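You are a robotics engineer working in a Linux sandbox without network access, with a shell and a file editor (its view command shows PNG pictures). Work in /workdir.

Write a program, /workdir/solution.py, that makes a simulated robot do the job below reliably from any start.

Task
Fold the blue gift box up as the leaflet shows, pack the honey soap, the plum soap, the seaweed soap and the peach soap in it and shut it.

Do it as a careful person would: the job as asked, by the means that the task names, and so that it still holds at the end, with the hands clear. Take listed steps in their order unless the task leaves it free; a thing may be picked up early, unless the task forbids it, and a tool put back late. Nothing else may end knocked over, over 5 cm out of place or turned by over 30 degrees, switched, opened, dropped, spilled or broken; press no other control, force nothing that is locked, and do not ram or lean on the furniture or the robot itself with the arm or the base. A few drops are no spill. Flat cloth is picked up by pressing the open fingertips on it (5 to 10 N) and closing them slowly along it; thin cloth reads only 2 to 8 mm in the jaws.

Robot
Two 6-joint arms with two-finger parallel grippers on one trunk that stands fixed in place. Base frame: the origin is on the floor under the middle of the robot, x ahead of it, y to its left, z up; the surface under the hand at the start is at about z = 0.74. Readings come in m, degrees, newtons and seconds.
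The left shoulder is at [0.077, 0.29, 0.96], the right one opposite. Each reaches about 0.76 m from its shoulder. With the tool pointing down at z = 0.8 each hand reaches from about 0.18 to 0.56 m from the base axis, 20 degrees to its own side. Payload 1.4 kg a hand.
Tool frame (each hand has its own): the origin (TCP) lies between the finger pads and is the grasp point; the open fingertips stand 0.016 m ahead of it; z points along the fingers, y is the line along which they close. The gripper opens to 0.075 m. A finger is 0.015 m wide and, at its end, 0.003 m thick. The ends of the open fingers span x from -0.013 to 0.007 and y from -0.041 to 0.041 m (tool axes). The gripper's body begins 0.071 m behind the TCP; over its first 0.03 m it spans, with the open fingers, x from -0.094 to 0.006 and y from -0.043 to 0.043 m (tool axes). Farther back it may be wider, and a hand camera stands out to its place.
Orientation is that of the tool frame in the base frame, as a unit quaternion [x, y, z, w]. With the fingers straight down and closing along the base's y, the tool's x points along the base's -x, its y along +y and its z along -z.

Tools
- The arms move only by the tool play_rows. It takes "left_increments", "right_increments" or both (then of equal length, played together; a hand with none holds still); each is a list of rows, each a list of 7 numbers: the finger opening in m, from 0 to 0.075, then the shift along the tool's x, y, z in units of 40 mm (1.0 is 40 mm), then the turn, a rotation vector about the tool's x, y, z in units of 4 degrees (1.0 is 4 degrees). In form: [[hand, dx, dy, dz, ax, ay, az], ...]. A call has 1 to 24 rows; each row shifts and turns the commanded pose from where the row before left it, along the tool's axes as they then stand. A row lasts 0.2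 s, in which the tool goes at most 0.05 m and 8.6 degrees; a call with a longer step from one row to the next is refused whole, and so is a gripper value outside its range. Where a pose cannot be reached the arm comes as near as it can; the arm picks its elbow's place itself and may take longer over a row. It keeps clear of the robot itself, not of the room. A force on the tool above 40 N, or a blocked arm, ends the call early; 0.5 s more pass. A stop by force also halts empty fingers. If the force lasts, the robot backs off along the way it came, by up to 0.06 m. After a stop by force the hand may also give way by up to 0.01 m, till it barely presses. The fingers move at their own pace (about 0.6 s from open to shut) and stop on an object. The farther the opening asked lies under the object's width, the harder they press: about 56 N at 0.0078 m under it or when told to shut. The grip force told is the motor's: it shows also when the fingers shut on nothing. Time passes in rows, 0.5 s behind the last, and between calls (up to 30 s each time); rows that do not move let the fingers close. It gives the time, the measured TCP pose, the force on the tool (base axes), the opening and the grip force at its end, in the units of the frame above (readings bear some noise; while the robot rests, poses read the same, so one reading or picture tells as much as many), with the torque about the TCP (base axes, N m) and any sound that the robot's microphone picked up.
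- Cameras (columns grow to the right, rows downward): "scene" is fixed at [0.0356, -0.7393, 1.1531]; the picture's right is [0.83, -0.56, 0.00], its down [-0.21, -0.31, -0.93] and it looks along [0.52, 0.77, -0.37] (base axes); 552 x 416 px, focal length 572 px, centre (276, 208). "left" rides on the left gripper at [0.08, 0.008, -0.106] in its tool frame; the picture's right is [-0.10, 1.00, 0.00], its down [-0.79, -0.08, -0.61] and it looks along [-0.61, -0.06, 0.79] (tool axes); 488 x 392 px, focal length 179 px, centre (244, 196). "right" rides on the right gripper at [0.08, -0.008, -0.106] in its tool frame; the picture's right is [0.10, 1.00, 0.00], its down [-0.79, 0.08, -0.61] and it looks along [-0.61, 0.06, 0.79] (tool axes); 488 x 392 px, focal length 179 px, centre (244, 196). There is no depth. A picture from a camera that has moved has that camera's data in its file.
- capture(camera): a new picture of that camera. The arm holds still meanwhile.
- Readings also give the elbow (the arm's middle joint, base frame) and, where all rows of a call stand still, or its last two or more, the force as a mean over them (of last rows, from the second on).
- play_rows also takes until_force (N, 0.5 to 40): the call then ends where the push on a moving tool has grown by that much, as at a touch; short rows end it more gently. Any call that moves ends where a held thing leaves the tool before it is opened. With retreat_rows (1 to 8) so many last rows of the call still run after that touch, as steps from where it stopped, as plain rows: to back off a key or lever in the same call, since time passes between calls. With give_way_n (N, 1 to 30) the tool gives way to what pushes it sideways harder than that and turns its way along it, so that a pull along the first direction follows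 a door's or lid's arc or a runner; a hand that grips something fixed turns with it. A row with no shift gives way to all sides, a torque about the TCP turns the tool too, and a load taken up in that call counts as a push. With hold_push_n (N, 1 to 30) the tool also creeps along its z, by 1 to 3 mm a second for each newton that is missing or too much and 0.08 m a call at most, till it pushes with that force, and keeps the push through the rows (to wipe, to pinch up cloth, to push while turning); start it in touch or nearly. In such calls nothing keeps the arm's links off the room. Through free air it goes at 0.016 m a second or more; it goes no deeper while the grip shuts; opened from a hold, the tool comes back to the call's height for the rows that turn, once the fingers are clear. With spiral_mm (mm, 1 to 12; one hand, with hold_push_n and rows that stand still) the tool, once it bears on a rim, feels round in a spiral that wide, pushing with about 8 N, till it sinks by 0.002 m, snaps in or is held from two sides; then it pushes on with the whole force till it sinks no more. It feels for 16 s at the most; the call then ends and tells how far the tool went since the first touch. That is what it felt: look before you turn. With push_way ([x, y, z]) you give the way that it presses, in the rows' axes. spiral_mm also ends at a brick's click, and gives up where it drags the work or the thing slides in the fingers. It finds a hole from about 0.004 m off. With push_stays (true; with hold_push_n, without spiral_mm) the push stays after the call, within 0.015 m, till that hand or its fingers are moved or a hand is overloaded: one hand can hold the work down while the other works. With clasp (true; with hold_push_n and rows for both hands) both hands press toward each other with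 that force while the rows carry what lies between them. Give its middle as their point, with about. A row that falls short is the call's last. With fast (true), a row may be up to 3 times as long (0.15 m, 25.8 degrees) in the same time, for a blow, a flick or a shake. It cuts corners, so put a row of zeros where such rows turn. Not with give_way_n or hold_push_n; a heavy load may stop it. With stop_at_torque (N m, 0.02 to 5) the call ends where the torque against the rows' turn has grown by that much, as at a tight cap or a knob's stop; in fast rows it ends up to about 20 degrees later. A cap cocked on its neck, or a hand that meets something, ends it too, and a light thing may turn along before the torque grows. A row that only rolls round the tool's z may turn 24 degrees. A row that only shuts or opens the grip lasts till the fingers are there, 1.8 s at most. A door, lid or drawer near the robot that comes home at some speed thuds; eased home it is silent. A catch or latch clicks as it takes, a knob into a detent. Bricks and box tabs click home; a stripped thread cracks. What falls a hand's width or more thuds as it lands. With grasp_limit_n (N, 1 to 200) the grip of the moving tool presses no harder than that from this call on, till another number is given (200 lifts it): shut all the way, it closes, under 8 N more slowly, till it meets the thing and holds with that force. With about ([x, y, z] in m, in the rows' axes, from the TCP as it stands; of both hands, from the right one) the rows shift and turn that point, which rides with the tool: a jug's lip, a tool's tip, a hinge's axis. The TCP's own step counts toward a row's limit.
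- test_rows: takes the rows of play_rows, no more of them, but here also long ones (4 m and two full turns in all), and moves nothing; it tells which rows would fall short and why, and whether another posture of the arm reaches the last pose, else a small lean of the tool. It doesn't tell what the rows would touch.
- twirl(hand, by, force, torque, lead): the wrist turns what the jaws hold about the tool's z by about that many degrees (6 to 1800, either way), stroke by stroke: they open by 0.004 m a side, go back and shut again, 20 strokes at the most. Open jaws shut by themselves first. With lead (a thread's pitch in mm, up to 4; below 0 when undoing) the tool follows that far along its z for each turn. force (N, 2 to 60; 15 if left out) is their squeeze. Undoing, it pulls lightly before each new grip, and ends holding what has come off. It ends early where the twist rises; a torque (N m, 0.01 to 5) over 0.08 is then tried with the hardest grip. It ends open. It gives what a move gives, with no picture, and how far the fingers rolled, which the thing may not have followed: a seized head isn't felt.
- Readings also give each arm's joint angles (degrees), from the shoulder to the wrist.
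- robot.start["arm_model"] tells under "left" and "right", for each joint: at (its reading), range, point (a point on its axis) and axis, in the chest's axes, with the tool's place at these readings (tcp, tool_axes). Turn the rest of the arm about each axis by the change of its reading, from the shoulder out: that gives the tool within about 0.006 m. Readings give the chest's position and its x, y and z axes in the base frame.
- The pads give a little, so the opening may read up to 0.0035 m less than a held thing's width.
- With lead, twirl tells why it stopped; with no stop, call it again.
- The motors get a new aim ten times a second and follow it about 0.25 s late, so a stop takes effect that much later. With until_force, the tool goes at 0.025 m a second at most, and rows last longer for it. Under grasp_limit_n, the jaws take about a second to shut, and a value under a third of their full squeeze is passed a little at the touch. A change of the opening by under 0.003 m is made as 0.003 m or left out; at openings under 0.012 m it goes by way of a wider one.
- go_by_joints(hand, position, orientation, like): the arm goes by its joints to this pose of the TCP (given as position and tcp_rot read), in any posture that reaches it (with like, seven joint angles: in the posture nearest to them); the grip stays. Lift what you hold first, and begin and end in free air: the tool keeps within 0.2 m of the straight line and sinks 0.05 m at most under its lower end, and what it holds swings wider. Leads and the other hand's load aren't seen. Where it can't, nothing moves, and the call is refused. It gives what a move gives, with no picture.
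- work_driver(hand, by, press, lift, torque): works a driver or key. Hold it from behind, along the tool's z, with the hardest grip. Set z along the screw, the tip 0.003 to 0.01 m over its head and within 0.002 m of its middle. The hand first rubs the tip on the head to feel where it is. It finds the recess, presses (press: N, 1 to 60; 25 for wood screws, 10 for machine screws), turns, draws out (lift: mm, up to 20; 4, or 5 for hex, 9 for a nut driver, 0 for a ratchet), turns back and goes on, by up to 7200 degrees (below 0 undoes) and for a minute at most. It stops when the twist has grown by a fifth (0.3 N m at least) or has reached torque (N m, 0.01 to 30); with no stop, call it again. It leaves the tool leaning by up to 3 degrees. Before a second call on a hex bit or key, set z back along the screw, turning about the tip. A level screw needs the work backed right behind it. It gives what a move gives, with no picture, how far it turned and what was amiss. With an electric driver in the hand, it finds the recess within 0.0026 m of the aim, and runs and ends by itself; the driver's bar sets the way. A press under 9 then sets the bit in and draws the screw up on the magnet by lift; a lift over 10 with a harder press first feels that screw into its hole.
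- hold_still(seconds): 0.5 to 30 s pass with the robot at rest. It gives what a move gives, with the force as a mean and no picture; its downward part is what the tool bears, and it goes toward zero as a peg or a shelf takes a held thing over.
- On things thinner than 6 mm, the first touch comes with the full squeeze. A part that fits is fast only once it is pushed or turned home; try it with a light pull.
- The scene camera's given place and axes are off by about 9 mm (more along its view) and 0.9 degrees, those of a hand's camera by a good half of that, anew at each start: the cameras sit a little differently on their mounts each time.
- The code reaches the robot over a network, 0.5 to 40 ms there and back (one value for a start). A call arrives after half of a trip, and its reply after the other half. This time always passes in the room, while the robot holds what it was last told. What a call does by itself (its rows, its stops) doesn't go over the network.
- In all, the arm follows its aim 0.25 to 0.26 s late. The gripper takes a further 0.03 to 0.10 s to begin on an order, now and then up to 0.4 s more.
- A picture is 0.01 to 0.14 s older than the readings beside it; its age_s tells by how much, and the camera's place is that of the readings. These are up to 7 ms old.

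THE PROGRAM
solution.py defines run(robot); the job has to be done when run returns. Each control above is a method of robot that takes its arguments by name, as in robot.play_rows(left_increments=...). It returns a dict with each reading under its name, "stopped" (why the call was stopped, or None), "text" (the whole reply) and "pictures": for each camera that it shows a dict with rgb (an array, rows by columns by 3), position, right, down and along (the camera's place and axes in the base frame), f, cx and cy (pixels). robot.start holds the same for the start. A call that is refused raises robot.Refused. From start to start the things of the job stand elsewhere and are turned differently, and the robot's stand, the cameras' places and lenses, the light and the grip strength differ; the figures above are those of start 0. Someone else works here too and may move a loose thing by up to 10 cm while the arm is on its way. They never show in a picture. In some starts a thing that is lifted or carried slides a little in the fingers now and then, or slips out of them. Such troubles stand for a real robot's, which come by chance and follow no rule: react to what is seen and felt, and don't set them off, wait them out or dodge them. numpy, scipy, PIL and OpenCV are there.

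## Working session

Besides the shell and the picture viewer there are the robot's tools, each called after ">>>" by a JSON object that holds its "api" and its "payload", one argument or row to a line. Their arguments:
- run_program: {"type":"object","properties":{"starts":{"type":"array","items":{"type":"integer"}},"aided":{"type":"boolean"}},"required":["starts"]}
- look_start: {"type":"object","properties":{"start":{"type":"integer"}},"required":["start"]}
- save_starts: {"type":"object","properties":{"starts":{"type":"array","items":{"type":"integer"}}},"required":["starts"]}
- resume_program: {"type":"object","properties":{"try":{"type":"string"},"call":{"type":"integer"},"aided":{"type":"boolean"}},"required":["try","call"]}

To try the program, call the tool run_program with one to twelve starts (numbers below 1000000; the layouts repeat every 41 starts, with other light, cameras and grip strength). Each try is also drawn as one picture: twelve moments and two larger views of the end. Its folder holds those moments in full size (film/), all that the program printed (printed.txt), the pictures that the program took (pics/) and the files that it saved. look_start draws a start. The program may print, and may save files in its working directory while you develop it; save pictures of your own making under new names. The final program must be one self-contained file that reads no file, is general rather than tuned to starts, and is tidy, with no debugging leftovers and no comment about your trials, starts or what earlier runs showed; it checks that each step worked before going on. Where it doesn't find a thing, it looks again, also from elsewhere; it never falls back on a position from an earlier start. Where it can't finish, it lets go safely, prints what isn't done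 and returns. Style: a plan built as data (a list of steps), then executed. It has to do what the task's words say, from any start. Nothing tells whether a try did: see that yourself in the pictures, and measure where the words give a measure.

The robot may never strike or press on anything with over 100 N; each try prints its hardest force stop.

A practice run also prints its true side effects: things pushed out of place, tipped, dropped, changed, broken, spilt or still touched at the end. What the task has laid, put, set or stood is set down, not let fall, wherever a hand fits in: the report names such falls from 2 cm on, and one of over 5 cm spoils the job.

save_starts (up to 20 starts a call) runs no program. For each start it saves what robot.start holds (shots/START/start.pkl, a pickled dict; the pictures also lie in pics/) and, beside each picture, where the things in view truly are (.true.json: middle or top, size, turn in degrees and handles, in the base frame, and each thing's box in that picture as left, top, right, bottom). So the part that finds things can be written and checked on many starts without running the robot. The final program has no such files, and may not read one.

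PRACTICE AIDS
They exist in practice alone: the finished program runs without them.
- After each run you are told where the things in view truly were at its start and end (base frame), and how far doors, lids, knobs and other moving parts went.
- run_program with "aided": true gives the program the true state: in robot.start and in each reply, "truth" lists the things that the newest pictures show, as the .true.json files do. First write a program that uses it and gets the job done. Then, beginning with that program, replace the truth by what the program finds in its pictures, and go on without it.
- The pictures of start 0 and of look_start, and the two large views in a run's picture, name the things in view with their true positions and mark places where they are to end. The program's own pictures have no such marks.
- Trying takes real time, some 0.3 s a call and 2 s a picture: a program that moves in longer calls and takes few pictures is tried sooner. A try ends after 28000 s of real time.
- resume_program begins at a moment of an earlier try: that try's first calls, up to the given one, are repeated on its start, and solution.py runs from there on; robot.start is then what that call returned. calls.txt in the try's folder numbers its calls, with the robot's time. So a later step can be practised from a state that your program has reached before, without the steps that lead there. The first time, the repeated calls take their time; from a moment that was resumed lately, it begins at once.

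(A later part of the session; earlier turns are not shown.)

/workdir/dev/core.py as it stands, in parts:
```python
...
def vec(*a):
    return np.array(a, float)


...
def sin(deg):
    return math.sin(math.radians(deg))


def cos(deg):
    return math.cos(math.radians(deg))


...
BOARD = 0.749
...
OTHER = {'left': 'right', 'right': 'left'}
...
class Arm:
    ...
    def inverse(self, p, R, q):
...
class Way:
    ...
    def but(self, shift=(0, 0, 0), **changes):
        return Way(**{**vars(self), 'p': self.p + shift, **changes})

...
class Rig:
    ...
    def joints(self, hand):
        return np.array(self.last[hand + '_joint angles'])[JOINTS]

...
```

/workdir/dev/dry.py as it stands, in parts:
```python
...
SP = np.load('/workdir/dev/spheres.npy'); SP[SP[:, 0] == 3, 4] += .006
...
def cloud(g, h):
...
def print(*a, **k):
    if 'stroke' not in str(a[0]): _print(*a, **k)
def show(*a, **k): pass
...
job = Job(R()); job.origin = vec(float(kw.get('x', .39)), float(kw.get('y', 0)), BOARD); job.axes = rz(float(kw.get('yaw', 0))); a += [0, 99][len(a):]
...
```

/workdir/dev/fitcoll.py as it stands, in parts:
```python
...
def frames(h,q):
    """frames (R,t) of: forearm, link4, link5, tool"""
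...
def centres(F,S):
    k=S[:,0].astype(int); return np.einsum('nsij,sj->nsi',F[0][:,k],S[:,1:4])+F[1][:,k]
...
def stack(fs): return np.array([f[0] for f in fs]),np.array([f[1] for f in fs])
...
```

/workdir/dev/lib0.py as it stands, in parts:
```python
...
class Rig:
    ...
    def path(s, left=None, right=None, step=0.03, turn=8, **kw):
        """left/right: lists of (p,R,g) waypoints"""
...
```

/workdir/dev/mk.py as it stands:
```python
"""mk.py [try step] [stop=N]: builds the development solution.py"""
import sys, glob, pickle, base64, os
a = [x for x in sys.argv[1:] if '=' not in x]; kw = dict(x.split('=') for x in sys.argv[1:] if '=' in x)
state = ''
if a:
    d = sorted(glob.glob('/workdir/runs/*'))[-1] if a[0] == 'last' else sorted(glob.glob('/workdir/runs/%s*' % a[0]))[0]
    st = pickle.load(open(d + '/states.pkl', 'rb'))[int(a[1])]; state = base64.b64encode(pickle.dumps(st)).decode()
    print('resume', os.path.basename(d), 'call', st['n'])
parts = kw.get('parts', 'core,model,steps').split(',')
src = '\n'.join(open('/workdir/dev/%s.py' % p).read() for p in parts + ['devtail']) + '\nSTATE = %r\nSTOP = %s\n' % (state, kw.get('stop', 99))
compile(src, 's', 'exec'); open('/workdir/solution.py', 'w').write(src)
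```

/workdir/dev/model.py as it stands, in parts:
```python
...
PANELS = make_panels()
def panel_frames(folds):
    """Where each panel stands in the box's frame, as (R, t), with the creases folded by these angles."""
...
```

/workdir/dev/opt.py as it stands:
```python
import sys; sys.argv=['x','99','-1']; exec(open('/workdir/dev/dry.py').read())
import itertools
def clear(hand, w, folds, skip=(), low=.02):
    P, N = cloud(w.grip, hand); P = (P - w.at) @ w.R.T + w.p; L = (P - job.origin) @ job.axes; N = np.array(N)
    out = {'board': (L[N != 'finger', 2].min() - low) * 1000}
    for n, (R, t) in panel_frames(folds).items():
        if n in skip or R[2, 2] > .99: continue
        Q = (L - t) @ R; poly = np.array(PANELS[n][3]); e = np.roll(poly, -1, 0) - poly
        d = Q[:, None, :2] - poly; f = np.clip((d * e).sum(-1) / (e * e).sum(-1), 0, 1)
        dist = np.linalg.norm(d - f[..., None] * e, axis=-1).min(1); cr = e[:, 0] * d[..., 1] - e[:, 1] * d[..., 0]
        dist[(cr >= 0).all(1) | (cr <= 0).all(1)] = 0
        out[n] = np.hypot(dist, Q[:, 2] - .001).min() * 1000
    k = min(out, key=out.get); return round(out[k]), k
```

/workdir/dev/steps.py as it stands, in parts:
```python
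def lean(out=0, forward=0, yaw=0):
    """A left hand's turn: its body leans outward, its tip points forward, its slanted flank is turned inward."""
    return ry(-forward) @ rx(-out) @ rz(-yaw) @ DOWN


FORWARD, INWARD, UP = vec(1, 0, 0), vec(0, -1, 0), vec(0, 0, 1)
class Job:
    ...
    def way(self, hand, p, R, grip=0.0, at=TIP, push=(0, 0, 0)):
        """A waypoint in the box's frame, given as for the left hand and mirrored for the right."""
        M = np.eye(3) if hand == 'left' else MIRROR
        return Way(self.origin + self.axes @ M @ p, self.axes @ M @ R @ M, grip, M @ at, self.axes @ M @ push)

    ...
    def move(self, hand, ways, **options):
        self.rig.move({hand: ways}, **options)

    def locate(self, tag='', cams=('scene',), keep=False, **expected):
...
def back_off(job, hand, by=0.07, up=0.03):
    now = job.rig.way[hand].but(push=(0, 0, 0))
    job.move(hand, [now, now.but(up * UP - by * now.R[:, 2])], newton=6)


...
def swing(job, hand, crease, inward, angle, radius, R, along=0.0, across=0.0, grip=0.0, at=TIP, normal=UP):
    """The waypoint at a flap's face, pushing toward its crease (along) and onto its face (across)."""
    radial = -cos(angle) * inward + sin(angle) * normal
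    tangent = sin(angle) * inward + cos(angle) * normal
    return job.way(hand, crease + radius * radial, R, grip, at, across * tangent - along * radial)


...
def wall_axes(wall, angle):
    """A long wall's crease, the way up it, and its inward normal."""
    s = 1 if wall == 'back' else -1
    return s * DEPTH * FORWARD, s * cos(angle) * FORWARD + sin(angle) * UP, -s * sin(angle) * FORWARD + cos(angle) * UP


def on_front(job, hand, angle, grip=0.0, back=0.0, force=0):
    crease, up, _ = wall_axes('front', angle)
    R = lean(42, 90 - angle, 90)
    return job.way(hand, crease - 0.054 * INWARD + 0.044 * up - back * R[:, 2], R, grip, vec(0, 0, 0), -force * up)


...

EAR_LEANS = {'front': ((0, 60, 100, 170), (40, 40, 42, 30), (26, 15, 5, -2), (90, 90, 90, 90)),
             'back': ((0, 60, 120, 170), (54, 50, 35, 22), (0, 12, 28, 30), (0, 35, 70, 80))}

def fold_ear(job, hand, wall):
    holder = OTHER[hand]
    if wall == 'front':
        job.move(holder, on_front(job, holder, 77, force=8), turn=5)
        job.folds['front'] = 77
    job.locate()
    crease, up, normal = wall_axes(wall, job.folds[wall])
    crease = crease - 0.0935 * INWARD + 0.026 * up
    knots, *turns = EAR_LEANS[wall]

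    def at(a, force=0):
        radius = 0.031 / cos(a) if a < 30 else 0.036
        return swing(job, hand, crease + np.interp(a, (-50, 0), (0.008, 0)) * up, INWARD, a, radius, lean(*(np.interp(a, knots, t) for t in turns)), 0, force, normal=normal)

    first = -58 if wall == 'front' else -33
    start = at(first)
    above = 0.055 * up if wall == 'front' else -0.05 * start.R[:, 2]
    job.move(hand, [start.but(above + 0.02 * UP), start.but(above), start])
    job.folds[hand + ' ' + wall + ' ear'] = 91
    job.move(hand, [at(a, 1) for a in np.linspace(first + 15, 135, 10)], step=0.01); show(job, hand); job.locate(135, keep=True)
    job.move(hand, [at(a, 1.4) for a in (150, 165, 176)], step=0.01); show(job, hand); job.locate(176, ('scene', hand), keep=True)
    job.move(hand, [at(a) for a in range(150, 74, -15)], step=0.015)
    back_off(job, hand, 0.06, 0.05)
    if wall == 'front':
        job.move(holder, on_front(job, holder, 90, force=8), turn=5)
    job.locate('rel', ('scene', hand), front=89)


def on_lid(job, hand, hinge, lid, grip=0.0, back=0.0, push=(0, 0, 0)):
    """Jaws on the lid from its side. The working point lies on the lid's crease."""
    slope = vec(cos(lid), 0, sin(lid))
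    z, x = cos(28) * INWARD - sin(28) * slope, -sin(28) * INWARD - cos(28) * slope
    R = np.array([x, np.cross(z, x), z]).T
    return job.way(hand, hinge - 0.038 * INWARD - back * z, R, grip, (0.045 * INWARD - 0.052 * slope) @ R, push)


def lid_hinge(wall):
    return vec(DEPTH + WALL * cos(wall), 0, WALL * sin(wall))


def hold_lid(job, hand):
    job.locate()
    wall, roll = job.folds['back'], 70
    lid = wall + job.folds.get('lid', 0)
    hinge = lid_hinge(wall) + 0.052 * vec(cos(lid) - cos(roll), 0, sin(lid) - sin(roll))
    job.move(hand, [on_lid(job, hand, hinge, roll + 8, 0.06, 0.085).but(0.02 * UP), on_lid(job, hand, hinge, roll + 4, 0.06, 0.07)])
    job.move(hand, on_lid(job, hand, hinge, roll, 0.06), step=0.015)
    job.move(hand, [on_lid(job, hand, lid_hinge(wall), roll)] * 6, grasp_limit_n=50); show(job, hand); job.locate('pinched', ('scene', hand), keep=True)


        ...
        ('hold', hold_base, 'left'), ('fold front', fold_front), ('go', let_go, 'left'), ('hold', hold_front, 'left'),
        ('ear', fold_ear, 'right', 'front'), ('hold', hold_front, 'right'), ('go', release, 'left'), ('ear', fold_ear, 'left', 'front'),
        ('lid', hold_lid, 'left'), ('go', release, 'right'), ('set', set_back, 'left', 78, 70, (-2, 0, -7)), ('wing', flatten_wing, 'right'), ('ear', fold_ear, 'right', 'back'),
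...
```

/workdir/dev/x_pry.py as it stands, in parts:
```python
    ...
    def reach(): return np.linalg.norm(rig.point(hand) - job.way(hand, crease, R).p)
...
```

```bash
cd /workdir; cat >> dev/opt.py <<'E'
def margin(hand, w, q0=None):
    arm = job.rig.arm[hand]; q, e = arm.inverse(w.p - w.R @ w.at, w.R, job.rig.joints(hand) if q0 is None else q0)
    if e > 1e-3: return -99, q
    r = arm.range; return np.minimum(q - r[:, 0], r[:, 1] - q).min(), q
def near(hand, w, q):
    P, N = cloud(w.grip, hand); P = (P - w.at) @ w.R.T + w.p; C = centres(stack([frames(hand, q)]), SP)[0][SP[:, 0] < 3]
    rad = np.r_[np.zeros(len(P)), SP[SP[:, 0] < 3, 4]]; P = np.r_[P, C]
    return (P[:, 0] - rad)[P[:, 2] < .88].min() * 1000 if (P[:, 2] < .88).any() else 999
def armgap(hand, q, other_q):
    F = {hand: stack([frames(hand, q)]), OTHER[hand]: stack([frames(OTHER[hand], other_q)])}
    return gap(F['left'], F['right'], SP)[0] * 1000
def clear_body(hand, w, folds, skip=(), dmin=.02):
    """clearance of everything farther than dmin from the tip to all panels, also the pushed one"""
    return clear(hand, w, folds, skip)
def dp(knots, grid, score, cost=.08, cap=18):
    grid = np.array(grid, float); S = np.array([[min(cap, score(a, g)) for g in grid] for a in knots])
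    D = np.linalg.norm((grid[:, None] - grid[None]) * np.array([1, 1, .6]), axis=2); D = cost * D ** 2 / 20
    pen = lambda s: (cap - s) ** 2 / 10
    V = pen(S[0]); back = []
    for s in S[1:]:
        T = V[None] + D; back.append(T.argmin(1)); V = T.min(1) + pen(s)
    i = V.argmin(); path = [i]
    for b in back[::-1]: i = b[i]; path.append(i)
    for a, i, s in zip(knots, path[::-1], S): print(a, grid[i], round(s[i], 1))
E
cat > /tmp/o1.py <<'E'
exec(open('/workdir/dev/opt.py').read())
job.origin = vec(.39, 0, BOARD); job.axes = np.eye(3)
def ear_way(hand, wall, angle, a, l):
    crease, up, normal = wall_axes(wall, angle); crease = crease - 0.0935 * INWARD + 0.026 * up
    radius = 0.031 / cos(a) if a < 30 else 0.036
    return swing(job, hand, crease + np.interp(a, (-50, 0), (0.008, 0)) * up, INWARD, a, radius, lean(*l), normal=normal)
import sys
for wall in ('front', 'back'):
    if wall == 'front':
        folds = {'front': 77, 'back': 66, 'lid': -8, 'left inner': 24, 'right inner': 24}; oq = margin('right', on_front(job, 'right', 77))[1]
        knots = (-58, -30, 0, 45, 90, 130, 176); grid = list(itertools.product(range(20, 61, 10), range(-10, 41, 10), (30, 60, 90)))
    else:
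        folds = {'front': 89, 'back': 78, 'lid': -8, 'left inner': 24, 'right inner': 24, 'left front ear': 91, 'left wing': 3}; oq = margin('right', on_lid(job, 'right', lid_hinge(78), 70))[1]
        knots = (-33, 0, 30, 60, 90, 120, 150, 176); grid = list(itertools.product(range(20, 61, 10), range(-10, 41, 10), (0, 30, 60, 90)))
    def score(a, l):
        w = ear_way('left', wall, folds[wall], a, l); m, q = margin('left', w)
        if m < 0: return -20
        f = dict(folds); e = 'left %s ear' % wall; f[e] = max(-39 if wall == 'front' else 0, a + 0)
        c = clear('left', w, f, skip=(e, wall) if a > 120 else (e,))[0]
        # the finger must not reach through the ear or (late) the wall
        P, N = cloud(0, 'left'); P = (P - w.at) @ w.R.T + w.p; L = (P - job.origin) @ job.axes
        R, t = panel_frames({**f, e: a + 3})[e]; Q = (L - t) @ R; poly = (np.array(PANELS[e][3]) * 1000).astype(np.float32)
        ins = np.array([cv2.pointPolygonTest(poly, (float(x * 1000), float(y * 1000)), False) > 0 for x, y in Q[:, :2]])
        thru = (Q[ins, 2].max() * 1000 if ins.any() else -9)
        return min(c, m * 1.2, (near('left', w, q) - 165), armgap('left', q, oq) - 15, 22 - 2 * thru)
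    print(wall); dp(knots, grid, score)
E
time python3 /tmp/o1.py
```

```text
front
-58 [30. 20. 90.] 16.5
-30 [30. 20. 90.] 18.0
0 [30. 30. 90.] 17.9
45 [30. 20. 90.] 16.0
90 [30. 10. 90.] 18.0
130 [30.  0. 90.] 18.0
176 [ 30. -10.  90.] 18.0
back
-33 [ 40. -10.  30.] 7.0
0 [ 40. -10.   0.] 11.0
30 [50.  0.  0.] 18.0
60 [50. 20.  0.] 17.0
90 [40. 30.  0.] 17.0
120 [30. 30. 30.] 16.0
150 [30. 30. 60.] 18.0
176 [30. 30. 90.] 14.0
real	0m9.688s
user	0m9.800s
sys	0m0.059s
```

```bash
cd /workdir; python3 - <<'E'
s=open('dev/steps.py').read()
a=s.index("EAR_LEANS = "); b=s.index("def fold_ear")
s=s[:a]+'''EAR_LEANS = {'front': ((30, 90, 170), (32, 32, 30), (23, 10, -6), (90, 90, 90)),
             'back': ((0, 30, 60, 90, 120, 170), (44, 50, 50, 40, 30, 28), (-8, 2, 18, 30, 30, 30), (10, 0, 0, 5, 35, 80))}


'''+s[b:]
s=s.replace("first = -58 if wall == 'front' else -33","first = -58 if wall == 'front' else -27")
open('dev/steps.py','w').write(s)
E
python3 dev/dry.py 12 27 x=.39 y=-.017 yaw=-3;  python3 dev/mk.py 044_start23 12
```

```text
12 ear
    fold_ear 263 {'r J3': 7}
    fold_ear 265 {'r J3': 8}
13 hold
14 go
15 ear
16 lid
    hold_lid 291 {'l J4': 6}
17 go
18 set
19 wing
20 ear
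    fold_ear 265 {'r palm/right wing': 2}
    fold_ear 267 {'r palm/right wing': 0}
21 lid
22 go
    back_off 44 {'l J4': 2}
23 set
24 ear
25 set
26 roll
    roll_side 321 {'l low palm': 25}
    roll_side 322 {'l low palm': 24, 'l palm/left inner': 6, 'l low cam': 20}
    roll_side 331 {'l low cam': 22}
27 release
resume 044_start23 call 157
```

>>> {"api": "resume_program", "payload": {
  "try": "044_start23",
  "call": 157,
  "aided": true
}}

```text
start 23: the program ran to its end; ended at 330 s after 36 calls; force stops 0; side effects: gift box front is still touched; picture: runs/045_start23/film.png
truly, at the start (base frame, m): blue gift box middle [0.444, -0.01, 0.75], turned -90.0 degrees; honey soap middle [0.576, 0.369, 0.758], turned -109.0 degrees; blue gift box inside top [0.448, -0.01, 0.751], turned -90.0 degrees; plum soap middle [0.37, -0.324, 0.758], turned -51.0 degrees; seaweed soap middle [0.493, 0.327, 0.758], turned 129.0 degrees; peach soap middle [0.5, -0.272, 0.758], turned 41.0 degrees; blue gift box right front ear middle [0.36, -0.128, 0.75], turned to -0.0 degrees (shut 90.0, open 0.0); blue gift box front wall middle [0.358, -0.01, 0.75], turned to 0.0 degrees (shut 90.0, open 0.0); blue gift box right outer wall middle [0.444, -0.136, 0.75], turned to 0.0 degrees (shut 90.0, open 0.0); blue gift box right wall top middle [0.444, -0.168, 0.75], turned to -0.0 degrees (shut 90.0, open 0.0); blue gift box left front ear middle [0.36, 0.108, 0.75], turned to -0.0 degrees (shut 90.0, open 0.0); blue gift box right inner wall middle [0.444, -0.2, 0.75], turned to -0.0 degrees (shut 90.0, open 0.0); blue gift box left outer wall middle [0.444, 0.116, 0.75], turned to 0.0 degrees (shut 90.0, open 0.0); blue gift box right back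 ear middle [0.528, -0.128, 0.75], turned to 0.0 degrees (shut 90.0, open 0.0); blue gift box back wall middle [0.53, -0.01, 0.75], turned to -0.0 degrees (shut 90.0, open 0.0); gift box work board middle [0.528, -0.01, 0.744], turned -90.0 degrees
truly, at the end (base frame, m): blue gift box middle [0.41, -0.012, 0.75], turned -92.0 degrees; honey soap middle [0.576, 0.369, 0.758], turned -109.0 degrees; blue gift box inside top [0.414, -0.012, 0.751], turned -92.0 degrees; plum soap middle [0.371, -0.324, 0.758], turned -51.0 degrees; seaweed soap middle [0.493, 0.327, 0.758], turned 129.0 degrees; peach soap middle [0.501, -0.272, 0.758], turned 41.0 degrees; blue gift box front wall middle [0.354, -0.011, 0.78], turned to 90.4 degrees (shut 90.0, open 0.0); blue gift box right front ear middle [0.349, -0.129, 0.778], turned to -4.0 degrees (shut 90.0, open 0.0); blue gift box right outer wall middle [0.407, -0.138, 0.75], turned to 0.7 degrees (shut 90.0, open 0.0); blue gift box right wall top middle [0.406, -0.17, 0.751], turned to 1.1 degrees (shut 90.0, open 0.0); blue gift box left front ear middle [0.382, 0.082, 0.778], turned to 90.8 degrees (shut 90.0, open 0.0); blue gift box right back ear middle [0.477, -0.132, 0.775], turned to -1.0 degrees (shut 90.0, open 0.0); blue gift box back wall middle [0.48, -0.014, 0.776], turned to 61.7 degrees (shut 90.0, open 0.0); blue gift box right inner wall middle [0.405, -0.2, 0.762], turned to 20.2 degrees (shut 90.0, open 0.0); blue gift box left inner wall middle [0.416, 0.175, 0.762], turned to 23.7 degrees (shut 90.0, open 0.0); blue gift box left outer wall middle [0.414, 0.114, 0.75], turned to 0.3 degrees (shut 90.0, open 0.0)
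truly, parts that move: blue gift box right front ear turns from 90 (shut) to 0 (open) degrees: -0 at the start, -78.1 to 2.1 on the way, -4 at the end; blue gift box front wall turns from 90 (shut) to 0 (open) degrees: 0 at the start, 0 to 165.4 on the way, 90.4 at the end; blue gift box right outer wall turns from 90 (shut) to 0 (open) degrees: 0 at the start, 0 to 1.6 on the way, 0.7 at the end; blue gift box right wall top turns from 90 (shut) to 0 (open) degrees: -0 at the start, -0 to 1.1 on the way, 1.1 at the end; blue gift box left front ear turns from 90 (shut) to 0 (open) degrees: -0 at the start, -78.1 to 172 on the way, 90.8 at the end; blue gift box right inner wall turns from 90 (shut) to 0 (open) degrees: -0 at the start, -0 to 20.2 on the way, 20.2 at the end; blue gift box left outer wall turns from 90 (shut) to 0 (open) degrees: 0 at the start, 0 to 0.5 on the way, 0.3 at the end; blue gift box right back ear turns from 90 (shut) to 0 (open) degrees: 0 at the start, -1 to 0.1 on the way, -1 at the end
```

```bash
cd /workdir; dev/log | cut -c1-200
```

```text
STEP 12 ear #157
  #159  bw=64 fw=72 lfe=-38 liw=24 l=-8 rfe=-41 riw=20 rlw=27 rwt=1 [0.39, -0.018, 0.752] -93.0 2
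 t299  r [-40. -68.  33.] err [-69. -42. -16.] F [ 6.8  7.2 -5.1] g0.0
  #162 135 bw=63 fw=72 lfe=-34 liw=24 l=-8 rfe=-47 riw=20 rlw=27 rwt=1 [0.395, -0.014, 0.753] -91.0 2
 t300  r [-62. -58.  26.] err [-46. -26.  -3.] F [ 3.7  5.2 -6.8] g0.0
  #165 176 bw=63 fw=72 lfe=-34 liw=24 l=-8 rfe=-47 riw=20 rlw=27 rwt=1 [0.396, -0.014, 0.753] -91.0 2
  #170 rel bw=62 fw=84 lfe=-30 liw=24 l=-8 rfe=-4 riw=20 rlw=27 rwt=1 [0.406, -0.01, 0.75] -90.0 
STEP 13 hold #170
  #171  bw=62 fw=84 lfe=-30 liw=24 l=-8 rfe=-4 riw=20 rlw=27 rwt=1 [0.406, -0.01, 0.75] -90.0 
 t312  r [-61. -54.  44.] err [-1. -2. -1.] F [ 1.2  0.7 -8.5] g1.5
STEP 14 go #174
STEP 15 ear #176
  #178  bw=62 fw=78 lfe=-31 liw=24 l=-8 rfe=-4 riw=20 rlw=27 rwt=1 [0.407, -0.01, 0.751] -90.0 
 t324  l [-36.  68.  31.] err [-3.  0. -1.] F [-0.7 -0.3  0.5] g0.0
  #181 135 bw=62 fw=77 lfe=154 liw=24 l=-8 rfe=-4 riw=20 rlw=27 rwt=1 [0.41, -0.012, 0.75] -92.0 
 t325  l [-59.  58.  26.] err [6. 2. 1.] F [-2.2 -0.6 -0.7] g0.0
  #184 176 bw=62 fw=77 lfe=172 liw=24 l=-8 rfe=-4 riw=20 rlw=27 rwt=1 [0.41, -0.012, 0.75] -92.0 
  #189 rel bw=62 fw=90 lfe=91 liw=24 l=-8 rfe=-4 riw=20 rlw=27 rwt=1 [0.41, -0.012, 0.75] -92.0 
STEP 16 lid #189
  #190  bw=62 fw=90 lfe=91 liw=24 l=-8 rfe=-4 riw=20 rlw=27 rwt=1 [0.41, -0.012, 0.75] -92.0 
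FAILED Trouble('the left hand cannot reach [0.52  0.097 0.854]')
[('hold_lid', 'job.move(hand, [on_lid(job, hand, hinge, roll + 8, 0.06, 0.085).but(0.'), ('move', 'self.rig.move({hand: ways}, **options)')]
  #193 end bw=62 fw=90 lfe=91 liw=24 l=-8 rfe=-4 riw=20 rlw=27 rwt=1 [0.41, -0.012, 0.75] -92.0 
```

```bash
cd /workdir; ls runs/045_start23/pics | grep png | tr '\n' ' '; cat dev/sheet.py; python3 dev/sheet.py last "scene@0:3,right@0:2" 3 1.0
```

```text
197_scene.png 200_scene.png 202_scene.png 203_right.png 207_scene.png 208_right.png 209_scene.png 216_scene.png 219_scene.png 221_scene.png 222_left.png 226_scene.png 227_left.png 228_scene.png 229_scene.png 230_left.png 231_right.png import sys,glob,os
from PIL import Image, ImageDraw
import numpy as np
# usage: sheet.py run|last pattern[,pattern] cols scale [crop] 
r=sys.argv[1]
r=sorted(glob.glob('/workdir/runs/*'))[-1] if r=='last' else sorted(glob.glob(f'/workdir/runs/{r}*'))[0]
fs=[]
for p in sys.argv[2].split(','):
    sl=None
    if '@' in p: p,sl=p.split('@')
    f=sorted(glob.glob(f'{r}/pics/*{p}*.png'),key=lambda x:int(os.path.basename(x).split('_')[0]))
    if sl: f=eval(f'f[{sl}]'); f=[f] if isinstance(f,str) else f
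    fs+=f
cols=int(sys.argv[3]); sc=float(sys.argv[4])
crop=eval(sys.argv[5]) if len(sys.argv)>5 else None
ims=[]
for f in fs:
    m=Image.open(f).convert('RGB')
    if crop: m=m.crop(crop)
    m=Image.fromarray((255*(np.array(m)/255.)**0.75).astype('uint8'))
    m=m.resize((int(m.width*sc),int(m.height*sc)),Image.LANCZOS); ImageDraw.Draw(m).text((3,3),os.path.basename(f)[:-4],fill=(255,0,0)); ims.append(m)
w=max(m.width for m in ims);h=max(m.height for m in ims)
W=Image.new('RGB',(w*cols,h*((len(ims)+cols-1)//cols)))
for i,m in enumerate(ims): W.paste(m,(w*(i%cols),h*(i//cols)))
W.save('/workdir/v/a.png'); print(W.size,len(ims))
(1656, 832) 5
```

View /workdir/v/a.png

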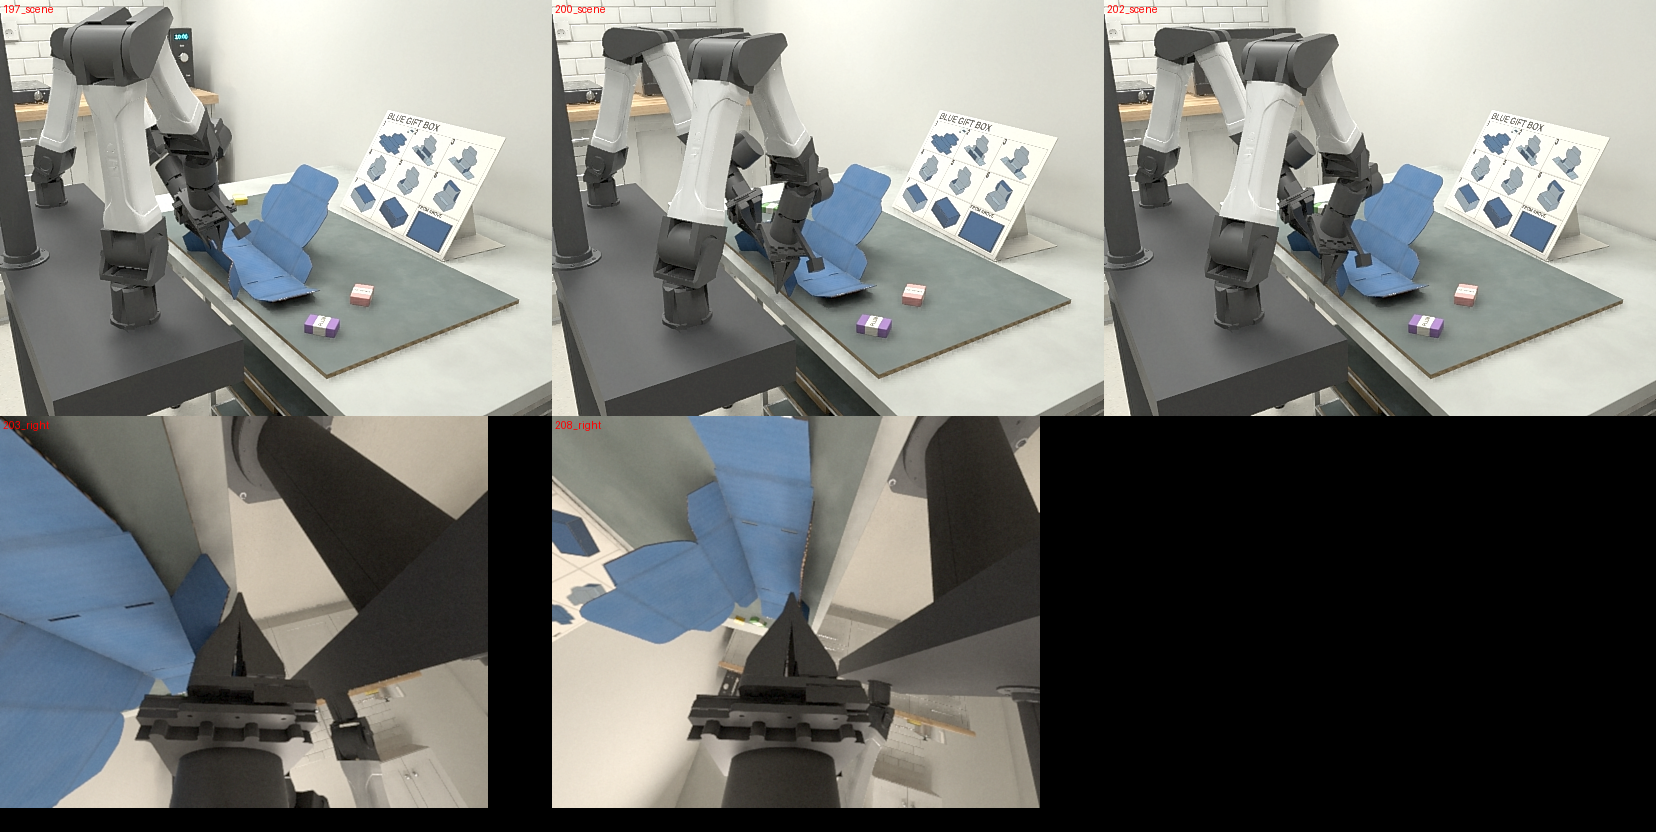

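```bash
cd /workdir; cat > /tmp/o2.py <<'E'
exec(open('/workdir/dev/opt.py').read())
print(job.rig.arm['left'].range.T)
def lidway(hand, hinge, lid, tilt, back, flip=1, d=.052):
    slope = vec(cos(lid), 0, sin(lid))
    z, x = cos(tilt) * INWARD - sin(tilt) * slope, flip * (-sin(tilt) * INWARD - cos(tilt) * slope)
    R = np.array([x, np.cross(z, x), z]).T
    return job.way(hand, hinge - 0.038 * INWARD - back * z, R, 0, (0.045 * INWARD - d * slope) @ R)
for flip in (1,-1):
  for x in (.38, .41, .43):
    job.origin = vec(x, 0, BOARD)
    print('flip', flip, 'x', x)
    for roll in (50, 60, 70, 80, 90):
        row = []
        for tilt in (0, 15, 28, 40, 55):
            wall = 62; lid = 54
            hinge = lid_hinge(wall) + 0.052 * vec(cos(lid) - cos(roll), 0, sin(lid) - sin(roll))
            o = []
            for w in (lidway('left', hinge, roll, tilt, .07, flip), lidway('left', hinge, roll, tilt, 0, flip), lidway('left', lid_hinge(90), roll, tilt, 0, flip)):
                m, q = margin('left', w); r = job.rig.arm['left'].range
                o.append('%3d/%d' % (m, np.minimum(q - r[:, 0], r[:, 1] - q).argmin() + 1))
            row.append(' '.join(o))
        print(roll, ' | '.join(row))
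E
python3 /tmp/o2.py
```

```text
[[-148.  -88.    2.  -88.    2. -118.]
 [ 173.  118.  175.   88.  178.  118.]]
flip 1 x 0.38
50 -99/4   4/5   4/5 | -99/4   9/5   9/5 | -99/4 -99/4   0/4 | -99/4 -99/4 -99/4 | -99/3 -99/4 -99/4
60 -99/4   4/5   4/5 | -99/4  10/5  10/5 | -99/4  10/4  21/4 | -99/4 -99/4   6/4 | -99/4 -99/4 -99/4
70 -99/4   4/5   5/5 |   8/4  12/5  12/5 |   4/4  24/5  24/5 | -99/4  17/4  26/4 | -99/4 -99/4  13/4
80 -99/4   4/5   5/5 |  12/5  13/5  14/5 |  23/4  26/5  26/5 |  17/4  35/4  37/5 |   6/4  23/4  32/4
90 -99/4   4/5   5/5 |  13/5  15/5  16/5 |  26/5  28/5  28/5 |  36/4  40/5  41/5 |  28/4  41/4  48/4
flip 1 x 0.41
50 -99/4   3/5   4/5 | -99/4 -99/4   9/5 | -99/4 -99/4 -99/4 | -99/4 -99/4 -99/4 | -99/4 -99/3 -99/4
60 -99/4   3/5   4/5 | -99/4  10/5  10/5 | -99/4 -99/4  10/4 | -99/4 -99/4 -99/4 | -99/3 -99/4 -99/4
70 -99/4   4/5   4/5 | -99/4  12/5  12/5 | -99/4  19/4  24/5 | -99/4 -99/4  18/4 | -99/4 -99/4   1/4
80 -99/4   4/5   4/5 |  12/5  13/5  14/5 |  15/4  26/5  26/5 |   7/4  27/4  37/4 | -99/4  11/4  25/4
90 -99/4   4/5   5/5 |  13/5  15/5  15/5 |  26/5  27/5  28/5 |  30/4  40/5  40/5 |  22/4  35/4  43/4
flip 1 x 0.43
50 -99/4   3/5   3/5 | -99/4 -99/4   3/4 | -99/4 -99/4 -99/4 | -99/4 -99/4 -99/4 | -99/4 -99/4 -99/3
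60 -99/4   3/5   4/5 | -99/4  10/5  10/5 | -99/4 -99/4 -99/4 | -99/4 -99/4 -99/4 | -99/4 -99/4 -99/4
70 -99/4   3/5   4/5 | -99/4  12/5  12/5 | -99/4 -99/4  24/5 | -99/4 -99/4  10/4 | -99/4 -99/4 -99/4
80 -99/4   3/5   4/5 |  10/4  13/5  13/5 |   6/4  25/5  26/5 | -99/4  19/4  32/4 | -99/4 -99/4  20/4
90 -99/4   3/5   4/5 |  13/5  14/5  15/5 |  26/5  27/5  28/5 |  25/4  39/5  40/5 |  15/4  29/4  40/4
flip -1 x 0.38
50 -99/4 -99/6 -99/6 | -99/4   5/6   4/6 | -99/4   6/4  13/4 | -99/4 -99/4   1/4 | -99/4 -99/4 -99/4
60 -99/4 -99/6 -99/6 |   2/4   4/6   2/6 | -99/4  15/6  14/6 | -99/4   9/4  16/6 | -99/4 -99/4   4/4
70 -99/4 -99/6 -99/6 |  14/4   4/6   2/6 |  12/4  14/6  13/6 |   6/4  16/6  15/6 | -99/4  13/4  14/6
80 -99/4 -99/6 -99/6 |  13/5   5/6   2/6 |  26/5  14/6  12/6 |  22/4  15/6  14/6 |  15/4  14/6  13/6
90 -99/4 -99/6 -99/6 |  13/5   6/6   3/6 |  26/5  14/6  12/6 |  26/6  15/6  13/6 |  20/6  14/6  12/6
flip -1 x 0.41
50 -99/4 -99/6 -99/6 | -99/4   7/6   6/6 | -99/4 -99/4   4/4 | -99/4 -99/4 -99/4 | -99/3 -99/4 -99/4
60 -99/4 -99/6 -99/6 | -99/4   6/6   4/6 | -99/4  11/4  15/6 | -99/4 -99/4   9/4 | -99/4 -99/4 -99/4
70 -99/4 -99/6 -99/6 |   5/4   6/6   3/6 |   2/4  15/6  14/6 | -99/4  16/4  16/6 | -99/4   0/4  14/4
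80 -99/4 -99/6 -99/6 |  13/5   6/6   4/6 |  19/4  15/6  13/6 |  15/4  16/6  15/6 |   6/4  15/6  14/6
90 -99/4 -99/6 -99/6 |  13/5   7/6   4/6 |  26/5  15/6  13/6 |  26/6  16/6  14/6 |  21/6  15/6  13/6
flip -1 x 0.43
50 -99/4 -99/6 -99/6 | -99/4   8/6   7/6 | -99/4 -99/4 -99/4 | -99/4 -99/4 -99/4 | -99/3 -99/4 -99/4
60 -99/4 -99/6 -99/6 | -99/4   7/6   5/6 | -99/4   0/4  15/4 | -99/4 -99/4   1/4 | -99/3 -99/4 -99/4
70 -99/4 -99/6 -99/6 | -99/4   7/6   5/6 | -99/4  16/6  14/6 | -99/4   6/4  16/6 | -99/4 -99/4   8/4
80 -99/4 -99/6 -99/6 |  12/4   7/6   5/6 |  13/4  15/6  14/6 |   7/4  17/6  15/6 | -99/4  15/4  14/6
90 -99/4 -99/6 -99/6 |  13/5   8/6   5/6 |  26/5  15/6  14/6 |  26/6  16/6  15/6 |  21/6  15/6  14/6
```

```bash
cd /workdir; python3 - <<'E'
s=open('dev/steps.py').read()
a=s.index("def fold_ear"); b=s.index("def on_lid")
s=s[:a]+'''def fold_ear(job, hand, wall):
    holder = OTHER[hand]
    job.locate()
    knots, *turns = EAR_LEANS[wall]

    def slant(a):
        return np.interp(a, (-30, -8), (89, 77)) if wall == 'front' else 78

    def at(a, force=0):
        crease, up, normal = wall_axes(wall, slant(a))
        crease = crease - 0.0935 * INWARD + np.interp(a, (-50, 0), (0.034, 0.026)) * up
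        radius = 0.031 / cos(a) if a < 30 else 0.036
        return swing(job, hand, crease, INWARD, a, radius, lean(*(np.interp(a, knots, t) for t in turns)), 0, force, normal=normal)

    first = -58 if wall == 'front' else -27
    start = at(first)
    above = 0.055 * UP if wall == 'front' else -0.05 * start.R[:, 2]
    job.move(hand, [start.but(above + 0.02 * UP), start.but(above), start])
    job.folds[hand + ' ' + wall + ' ear'] = 91
    sweep = [a for a in (-45, -30, -19, -8, *range(15, 136, 20)) if a > first]
    ways = {hand: [at(a, 1) for a in sweep]}
    if wall == 'front':
        ways[holder] = [on_front(job, holder, slant(a), force=8) for a in sweep]
    job.rig.move(ways, step=0.01); show(job, hand); job.locate(135, keep=True)
    job.move(hand, [at(a, 1.4) for a in (150, 165, 176)], step=0.01); show(job, hand); job.locate(176, ('scene', hand), keep=True)
    job.move(hand, [at(a) for a in range(150, 74, -15)], step=0.015)
    back_off(job, hand, 0.06, 0.05)
    if wall == 'front':
        job.move(holder, on_front(job, holder, 90, force=8), turn=5)
    job.locate('rel', ('scene', hand), front=89)


'''+s[b:]
s=s.replace("wall, roll = job.folds['back'], 70","wall, roll = job.folds['back'], 80")
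s=s.replace("on_lid(job, hand, hinge, roll + 8, 0.06, 0.085).but(0.02 * UP), on_lid(job, hand, hinge, roll + 4, 0.06, 0.07)])","on_lid(job, hand, hinge, roll + 6, 0.07, 0.085).but(0.02 * UP), on_lid(job, hand, hinge, roll + 2, 0.07, 0.07)])")
s=s.replace("on_lid(job, hand, hinge, roll, 0.06), step=0.015)","on_lid(job, hand, hinge, roll, 0.07), step=0.015)")
open('dev/steps.py','w').write(s)
E
python3 dev/dry.py 12 27 x=.41 y=-.017 yaw=-3;  python3 dev/mk.py 044_start23 12
```

```text
12 ear
13 hold
14 go
15 ear
16 lid
17 go
18 set
19 wing
20 ear
    fold_ear 269 {'r palm/right wing': 1}
    fold_ear 271 {'r palm/right wing': 0}
21 lid
22 go
    back_off 44 {'l J4': 0, 'l IK': -45}
23 set
24 ear
    fold_ear 263 {'l J4': 5}
25 set
26 roll
    roll_side 325 {'l low palm': 25}
    roll_side 326 {'l low palm': 24, 'l palm/left inner': 6, 'l low cam': 20}
    roll_side 335 {'l low cam': 22}
27 release
resume 044_start23 call 157
```

>>> {"api": "resume_program", "payload": {
  "try": "044_start23",
  "call": 157,
  "aided": true
}}

```text
start 23: the program ran to its end; ended at 364 s after 71 calls; force stops 0; side effects: gift box lid is still touched; gift box right dust is still touched; picture: runs/046_start23/film.png
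truly, at the start (base frame, m): blue gift box middle [0.444, -0.01, 0.75], turned -90.0 degrees; honey soap middle [0.576, 0.369, 0.758], turned -109.0 degrees; blue gift box inside top [0.448, -0.01, 0.751], turned -90.0 degrees; plum soap middle [0.37, -0.324, 0.758], turned -51.0 degrees; seaweed soap middle [0.493, 0.327, 0.758], turned 129.0 degrees; peach soap middle [0.5, -0.272, 0.758], turned 41.0 degrees; blue gift box right front ear middle [0.36, -0.128, 0.75], turned to -0.0 degrees (shut 90.0, open 0.0); blue gift box front wall middle [0.358, -0.01, 0.75], turned to 0.0 degrees (shut 90.0, open 0.0); blue gift box right outer wall middle [0.444, -0.136, 0.75], turned to 0.0 degrees (shut 90.0, open 0.0); blue gift box right wall top middle [0.444, -0.168, 0.75], turned to -0.0 degrees (shut 90.0, open 0.0); blue gift box left front ear middle [0.36, 0.108, 0.75], turned to -0.0 degrees (shut 90.0, open 0.0); blue gift box right inner wall middle [0.444, -0.2, 0.75], turned to -0.0 degrees (shut 90.0, open 0.0); blue gift box left outer wall middle [0.444, 0.116, 0.75], turned to 0.0 degrees (shut 90.0, open 0.0); blue gift box right back ear middle [0.528, -0.128, 0.75], turned to 0.0 degrees (shut 90.0, open 0.0); blue gift box back wall middle [0.53, -0.01, 0.75], turned to -0.0 degrees (shut 90.0, open 0.0); gift box work board middle [0.528, -0.01, 0.744], turned -90.0 degrees
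truly, at the end (base frame, m): blue gift box middle [0.371, -0.014, 0.758], turned -99.0 degrees; honey soap middle [0.576, 0.369, 0.758], turned -109.0 degrees; blue gift box inside top [0.375, -0.015, 0.759], turned -99.0 degrees; plum soap middle [0.37, -0.324, 0.758], turned -51.0 degrees; seaweed soap middle [0.493, 0.327, 0.758], turned 129.0 degrees; peach soap middle [0.5, -0.272, 0.758], turned 41.0 degrees; blue gift box right lid wing middle [0.46, -0.139, 0.85], turned to -1.7 degrees (shut 90.0, open 0.0); blue gift box left lid wing middle [0.493, 0.078, 0.85], turned to -1.0 degrees (shut 90.0, open 0.0); blue gift box lid middle [0.476, -0.03, 0.849], turned to 27.8 degrees (shut 90.0, open 0.0); blue gift box right back ear middle [0.426, -0.142, 0.771], turned to -1.2 degrees (shut 90.0, open 0.0); blue gift box left back ear middle [0.462, 0.091, 0.771], turned to -1.0 degrees (shut 90.0, open 0.0); blue gift box tuck flap middle [0.494, -0.033, 0.929], turned to -0.9 degrees (shut 90.0, open 0.0); blue gift box back wall middle [0.445, -0.026, 0.773], turned to 57.9 degrees (shut 90.0, open 0.0); gift box work board middle [0.528, -0.01, 0.744], turned -90.0 degrees; blue gift box right outer wall middle [0.352, -0.139, 0.758], turned to 0.5 degrees (shut 90.0, open 0.0); blue gift box right front ear middle [0.33, -0.103, 0.791], turned to 89.4 degrees (shut 90.0, open 0.0)
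truly, parts that move: blue gift box right front ear turns from 90 (shut) to 0 (open) degrees: -0 at the start, -39.2 to 172 on the way, 89.4 at the end; blue gift box front wall turns from 90 (shut) to 0 (open) degrees: 0 at the start, 0 to 90.2 on the way, 90 at the end; blue gift box right outer wall turns from 90 (shut) to 0 (open) degrees: 0 at the start, 0 to 1.3 on the way, 0.5 at the end; blue gift box right wall top turns from 90 (shut) to 0 (open) degrees: -0 at the start, -0 to 1.1 on the way, 1.1 at the end; blue gift box left front ear turns from 90 (shut) to 0 (open) degrees: -0 at the start, -39.2 to 172 on the way, 91 at the end; blue gift box right inner wall turns from 90 (shut) to 0 (open) degrees: -0 at the start, -0 to 20.2 on the way, 20.2 at the end; blue gift box left outer wall turns from 90 (shut) to 0 (open) degrees: 0 at the start, 0 to 0.4 on the way, 0.4 at the end; blue gift box right back ear turns from 90 (shut) to 0 (open) degrees: 0 at the start, -4.2 to 0 on the way, -1.2 at the end
```

```bash
cd /workdir; dev/log | cut -c1-200
```

```text
STEP 12 ear #157
  #158  bw=64 fw=84 lfe=-39 liw=24 l=-8 rfe=-39 riw=20 rlw=27 rwt=1 [0.39, -0.018, 0.75] -94.0 
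 t298  r [-37. -68.  31.] err [-3. -0.  0.] F [-0.   1.  -1.1] g0.0
  #161 135 bw=64 fw=74 lfe=-39 liw=24 l=-8 rfe=142 riw=20 rlw=27 row=1 rwt=1 [0.391, -0.017, 0.752] -93.0 1
 t299  r [-59. -58.  26.] err [ 2. -3.  2.] F [-1.4  1.2 -2.2] g0.0
  #164 176 bw=64 fw=74 lfe=-39 liw=24 l=-8 rfe=172 riw=20 rlw=27 row=1 rwt=1 [0.391, -0.017, 0.752] -93.0 1
  #169 rel bw=64 fw=86 lfe=-38 liw=24 l=-8 rfe=90 riw=20 rlw=27 rwt=1 [0.392, -0.018, 0.75] -94.0 
STEP 13 hold #169
  #170  bw=64 fw=86 lfe=-38 liw=24 l=-8 rfe=90 riw=20 rlw=27 rwt=1 [0.392, -0.018, 0.75] -94.0 
 t311  r [-59. -54.  44.] err [-1. -2. -1.] F [ 0.9  0.8 -8.6] g1.5
STEP 14 go #173
STEP 15 ear #175
  #176  bw=64 fw=86 lfe=-38 liw=24 l=-8 rfe=90 riw=20 rlw=27 rwt=1 [0.394, -0.018, 0.75] -94.0 
 t320  l [-37.  68.  31.] err [-3.  1. -0.] F [-0.6 -0.5 -0.2] g0.0
  #179 135 bw=64 fw=77 lfe=157 liw=24 l=-8 rfe=90 riw=20 rlw=27 rwt=1 [0.398, -0.022, 0.75] -96.0 
 t322  l [-59.  58.  26.] err [9. 1. 1.] F [-2.7 -0.2 -0.1] g0.0
  #182 176 bw=64 fw=77 lfe=172 liw=24 l=-8 rfe=90 riw=20 rlw=27 rwt=1 [0.398, -0.021, 0.75] -96.0 
  #187 rel bw=64 fw=90 lfe=91 liw=24 l=-8 rfe=90 riw=20 rlw=27 rwt=1 [0.398, -0.021, 0.75] -96.0 
STEP 16 lid #187
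  #188  bw=64 fw=90 lfe=91 liw=24 l=-8 rfe=90 riw=20 rlw=27 rwt=1 [0.398, -0.021, 0.75] -96.0 
 t332  l [83. 38. 54.] err [-1.  3.  1.] F [ 0.1 -0.9 -0.7] g1.1
  #193 pinched bw=63 fw=90 lfe=91 liw=24 llw=1 l=21 rfe=90 riw=20 rlw=27 rwt=1 [0.399, -0.022, 0.75] -96.0 
STEP 17 go #193
STEP 18 set #195
 t336  l [68. 38. 59.] err [ 0.  2. -5.] F [-2.5  0.8 -5.9] g1.1
  #198 set bw=60 fw=90 lfe=91 liw=24 llw=1 l=15 rfe=90 riw=20 rlw=27 rwt=1 [0.383, -0.023, 0.75] -97.0 
STEP 19 wing #198
  #199  bw=60 fw=90 lfe=91 liw=24 llw=1 l=15 rfe=90 riw=20 rlw=27 rwt=1 [0.383, -0.023, 0.75] -97.0 
 t340  r [ 110. -123.  110.] err [-2.  1.  0.] F [ 0.9  0.1 -0.6] g0.0
  #203 pushed bw=60 fw=90 lfe=91 liw=24 l=16 rfe=90 riw=20 rlw=-18 rwt=1 [0.383, -0.023, 0.75] -97.0 
  #207 rel bw=60 fw=90 lfe=91 liw=24 l=16 rfe=90 riw=20 rlw=-4 rwt=1 [0.382, -0.023, 0.75] -97.0 
STEP 20 ear #207
  #208  bw=60 fw=90 lfe=91 liw=24 l=16 rfe=90 riw=20 rlw=-4 rwt=1 [0.382, -0.023, 0.75] -97.0 
 t350  r [ 37. -68.  31.] err [6. 3. 7.] F [ 1.4  0.8 -2.2] g0.0
  #211 135 bw=58 fw=90 lfe=91 liw=24 l=23 rbe=-1 rfe=90 riw=20 rlw=-4 rwt=1 [0.374, -0.018, 0.757] -96.0 7
 t352  r [ 59. -58.  26.] err [ 6. -3.  6.] F [ 2.1  1.  -2.5] g0.0
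  #214 176 bw=58 fw=90 lfe=91 liw=24 l=24 rbe=-1 rfe=90 riw=20 rlw=-4 rwt=1 [0.374, -0.018, 0.758] -96.0 8
  #218 rel bw=58 fw=90 lfe=91 liw=24 l=24 rbe=-1 rfe=90 riw=20 rlw=-4 rwt=1 [0.374, -0.018, 0.757] -96.0 7
STEP 21 lid #218
  #219  bw=58 fw=90 lfe=91 liw=24 l=24 rbe=-1 rfe=90 riw=20 rlw=-4 rwt=1 [0.374, -0.018, 0.757] -96.0 7
 t362  r [ 88. -38.  51.] err [ 1. -5.  3.] F [ 0.7  2.5 -1.9] g1.1
  #224 pinched bw=58 fw=90 lfe=91 liw=24 llw=2 l=29 rbe=-1 rfe=90 riw=20 rlw=-2 rwt=1 [0.37, -0.015, 0.76] -99.0 10
STEP 22 go #224
FAILED Trouble('the left hand cannot reach [0.48  0.044 0.839]')
[('release', 'back_off(job, hand, by, 0.02)'), ('back_off', 'job.move(hand, [now, now.but(up * UP - by * now.R[:, 2])], newton=6)')]
  #228 end bw=58 fw=90 lfe=91 liw=24 l=28 rbe=-1 rfe=89 riw=20 rlw=-2 rwt=1 [0.371, -0.014, 0.758] -99.0 8
```

```bash
cd /workdir
cat > /tmp/o1.py <<'E'
exec(open('/workdir/dev/opt.py').read())
job.origin = vec(.40, 0, BOARD); job.axes = np.eye(3)
def ear_way(hand, wall, angle, a, l):
    crease, up, normal = wall_axes(wall, angle); crease = crease - 0.0935 * INWARD + 0.026 * up
    radius = 0.031 / cos(a) if a < 30 else 0.036
    return swing(job, hand, crease + np.interp(a, (-50, 0), (0.008, 0)) * up, INWARD, a, radius, lean(*l), normal=normal)
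for w0 in (64, 50):
    wall = 'back'
    folds = {'front': 89, 'back': 64, 'lid': -8, 'left inner': 24, 'right inner': 24, 'left front ear': 91, 'left wing': 28}; oq = margin('right', on_front(job, 'right', 89))[1]
    knots = (-27, 0, 30, 60, 90, 120, 150, 176); grid = list(itertools.product(range(20, 61, 10), range(-10, 41, 10), (0, 30, 60, 90)))
    def score(a, l):
        f = dict(folds); f['back'] = np.interp(a, (100, 176), (w0, 40))
        w = ear_way('left', wall, f[wall], a, l); m, q = margin('left', w)
        if m < 0: return -20
        e = 'left %s ear' % wall; f[e] = max(0, a + 0)
        c = clear('left', w, f, skip=(e, wall) if a > 120 else (e,))[0]
        P, N = cloud(0, 'left'); P = (P - w.at) @ w.R.T + w.p; L = (P - job.origin) @ job.axes
        R, t = panel_frames({**f, e: a + 3})[e]; Q = (L - t) @ R; poly = (np.array(PANELS[e][3]) * 1000).astype(np.float32)
        ins = np.array([cv2.pointPolygonTest(poly, (float(x * 1000), float(y * 1000)), False) > 0 for x, y in Q[:, :2]])
        thru = (Q[ins, 2].max() * 1000 if ins.any() else -9)
        return min(c, m * 1.2, (near('left', w, q) - 165), armgap('left', q, oq) - 15, 22 - 2 * thru)
    print(wall, w0); dp(knots, grid, score)
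E
time python3 /tmp/o1.py
```

```text
back 64
-27 [ 20. -10.  30.] -4.4
0 [ 50. -10.   0.] 4.1
30 [50. 10.  0.] 18.0
60 [50. 20.  0.] 18.0
90 [40. 30.  0.] 18.0
120 [30. 30. 30.] 18.0
150 [30. 30. 30.] 18.0
176 [30. 30. 30.] 17.0
back 50
-27 [ 40. -10.   0.] -10.3
0 [ 50. -10.   0.] -3.9
30 [50.  0. 30.] 17.0
60 [40. 10. 30.] 18.0
90 [30. 10. 30.] 18.0
120 [30. 10. 30.] 18.0
150 [30. 20. 30.] 18.0
176 [30. 30. 30.] 17.0
real	0m12.977s
user	0m12.456s
sys	0m0.167s
```

```bash
cd /workdir; python3 - <<'E'
s=open('dev/steps.py').read()
s=s.replace("'back': ((0, 30, 60, 90, 120, 170), (44, 50, 50, 40, 30, 28), (-8, 2, 18, 30, 30, 30), (10, 0, 0, 5, 35, 80))}","'back': ((0, 60, 120, 170), (51, 48, 30, 28), (-3, 17, 25, 30), (0, 10, 30, 35))}")
s=s.replace("if wall == 'front' else 78","if wall == 'front' else np.interp(a, (100, 176), (rest, 42))")
s=s.replace("    knots, *turns = EAR_LEANS[wall]\n","    rest, (knots, *turns) = job.folds[wall], EAR_LEANS[wall]\n")
s=s.replace("job.locate('rel', ('scene', hand), front=89)","job.locate('rel', ('scene', hand), front=89, back=rest if wall == 'front' else 46)")
a=s.index("        ('ear', fold_ear, 'right', 'front')")
s=s[:a]+'''        ('ear', fold_ear, 'right', 'front'), ('ear', fold_ear, 'right', 'back'), ('hold', hold_front, 'right'), ('go', release, 'left'), ('ear', fold_ear, 'left', 'front'), ('ear', fold_ear, 'left', 'back'),
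        ('lid', hold_lid, 'left'), ('set', set_back, 'left', 97, 76, (-3, 0, -12)), ('go', release, 'right'), ('wing', flatten_wing, 'right'),
        ('roll', roll_side, 'right'), ('release', test_release, 'right')]
'''
open('dev/steps.py','w').write(s)
E
python3 dev/dry.py 12 27 x=.40 y=-.017 yaw=-3;  python3 dev/mk.py 046_start23 13
```

```text
12 ear
13 ear
    fold_ear 269 {'r palm/right wing': 0}
    fold_ear 270 {'r palm/right wing': 0, 'r palm/lid': 0, 'r palm/tuck': 1, 'r wrist/tuck': -6}
    fold_ear 271 {'r wrist/tuck': -2, 'r palm/right wing': 0, 'r palm/tuck': 1, 'r palm/lid': 0}
14 hold
15 go
16 ear
17 ear
    fold_ear 269 {'l palm/left wing': 0, 'l palm/lid': 1}
    fold_ear 270 {'l palm/left wing': 0, 'l palm/tuck': 1, 'l wrist/tuck': -4}
    fold_ear 271 {'l wrist/tuck': 0, 'l palm/tuck': 1, 'l palm/left wing': 0, 'l palm/lid': 1}
    back_off 44 {'l palm/left wing': 0}
18 lid
19 set
20 go
21 wing
22 roll
    roll_side 325 {'r low palm': 25}
    roll_side 326 {'r low palm': 24, 'r palm/right inner': 6, 'r low cam': 20}
    roll_side 335 {'r low cam': 22}
    roll_side 338 {'r palm/right wing': 7}
23 release
resume 046_start23 call 169
```

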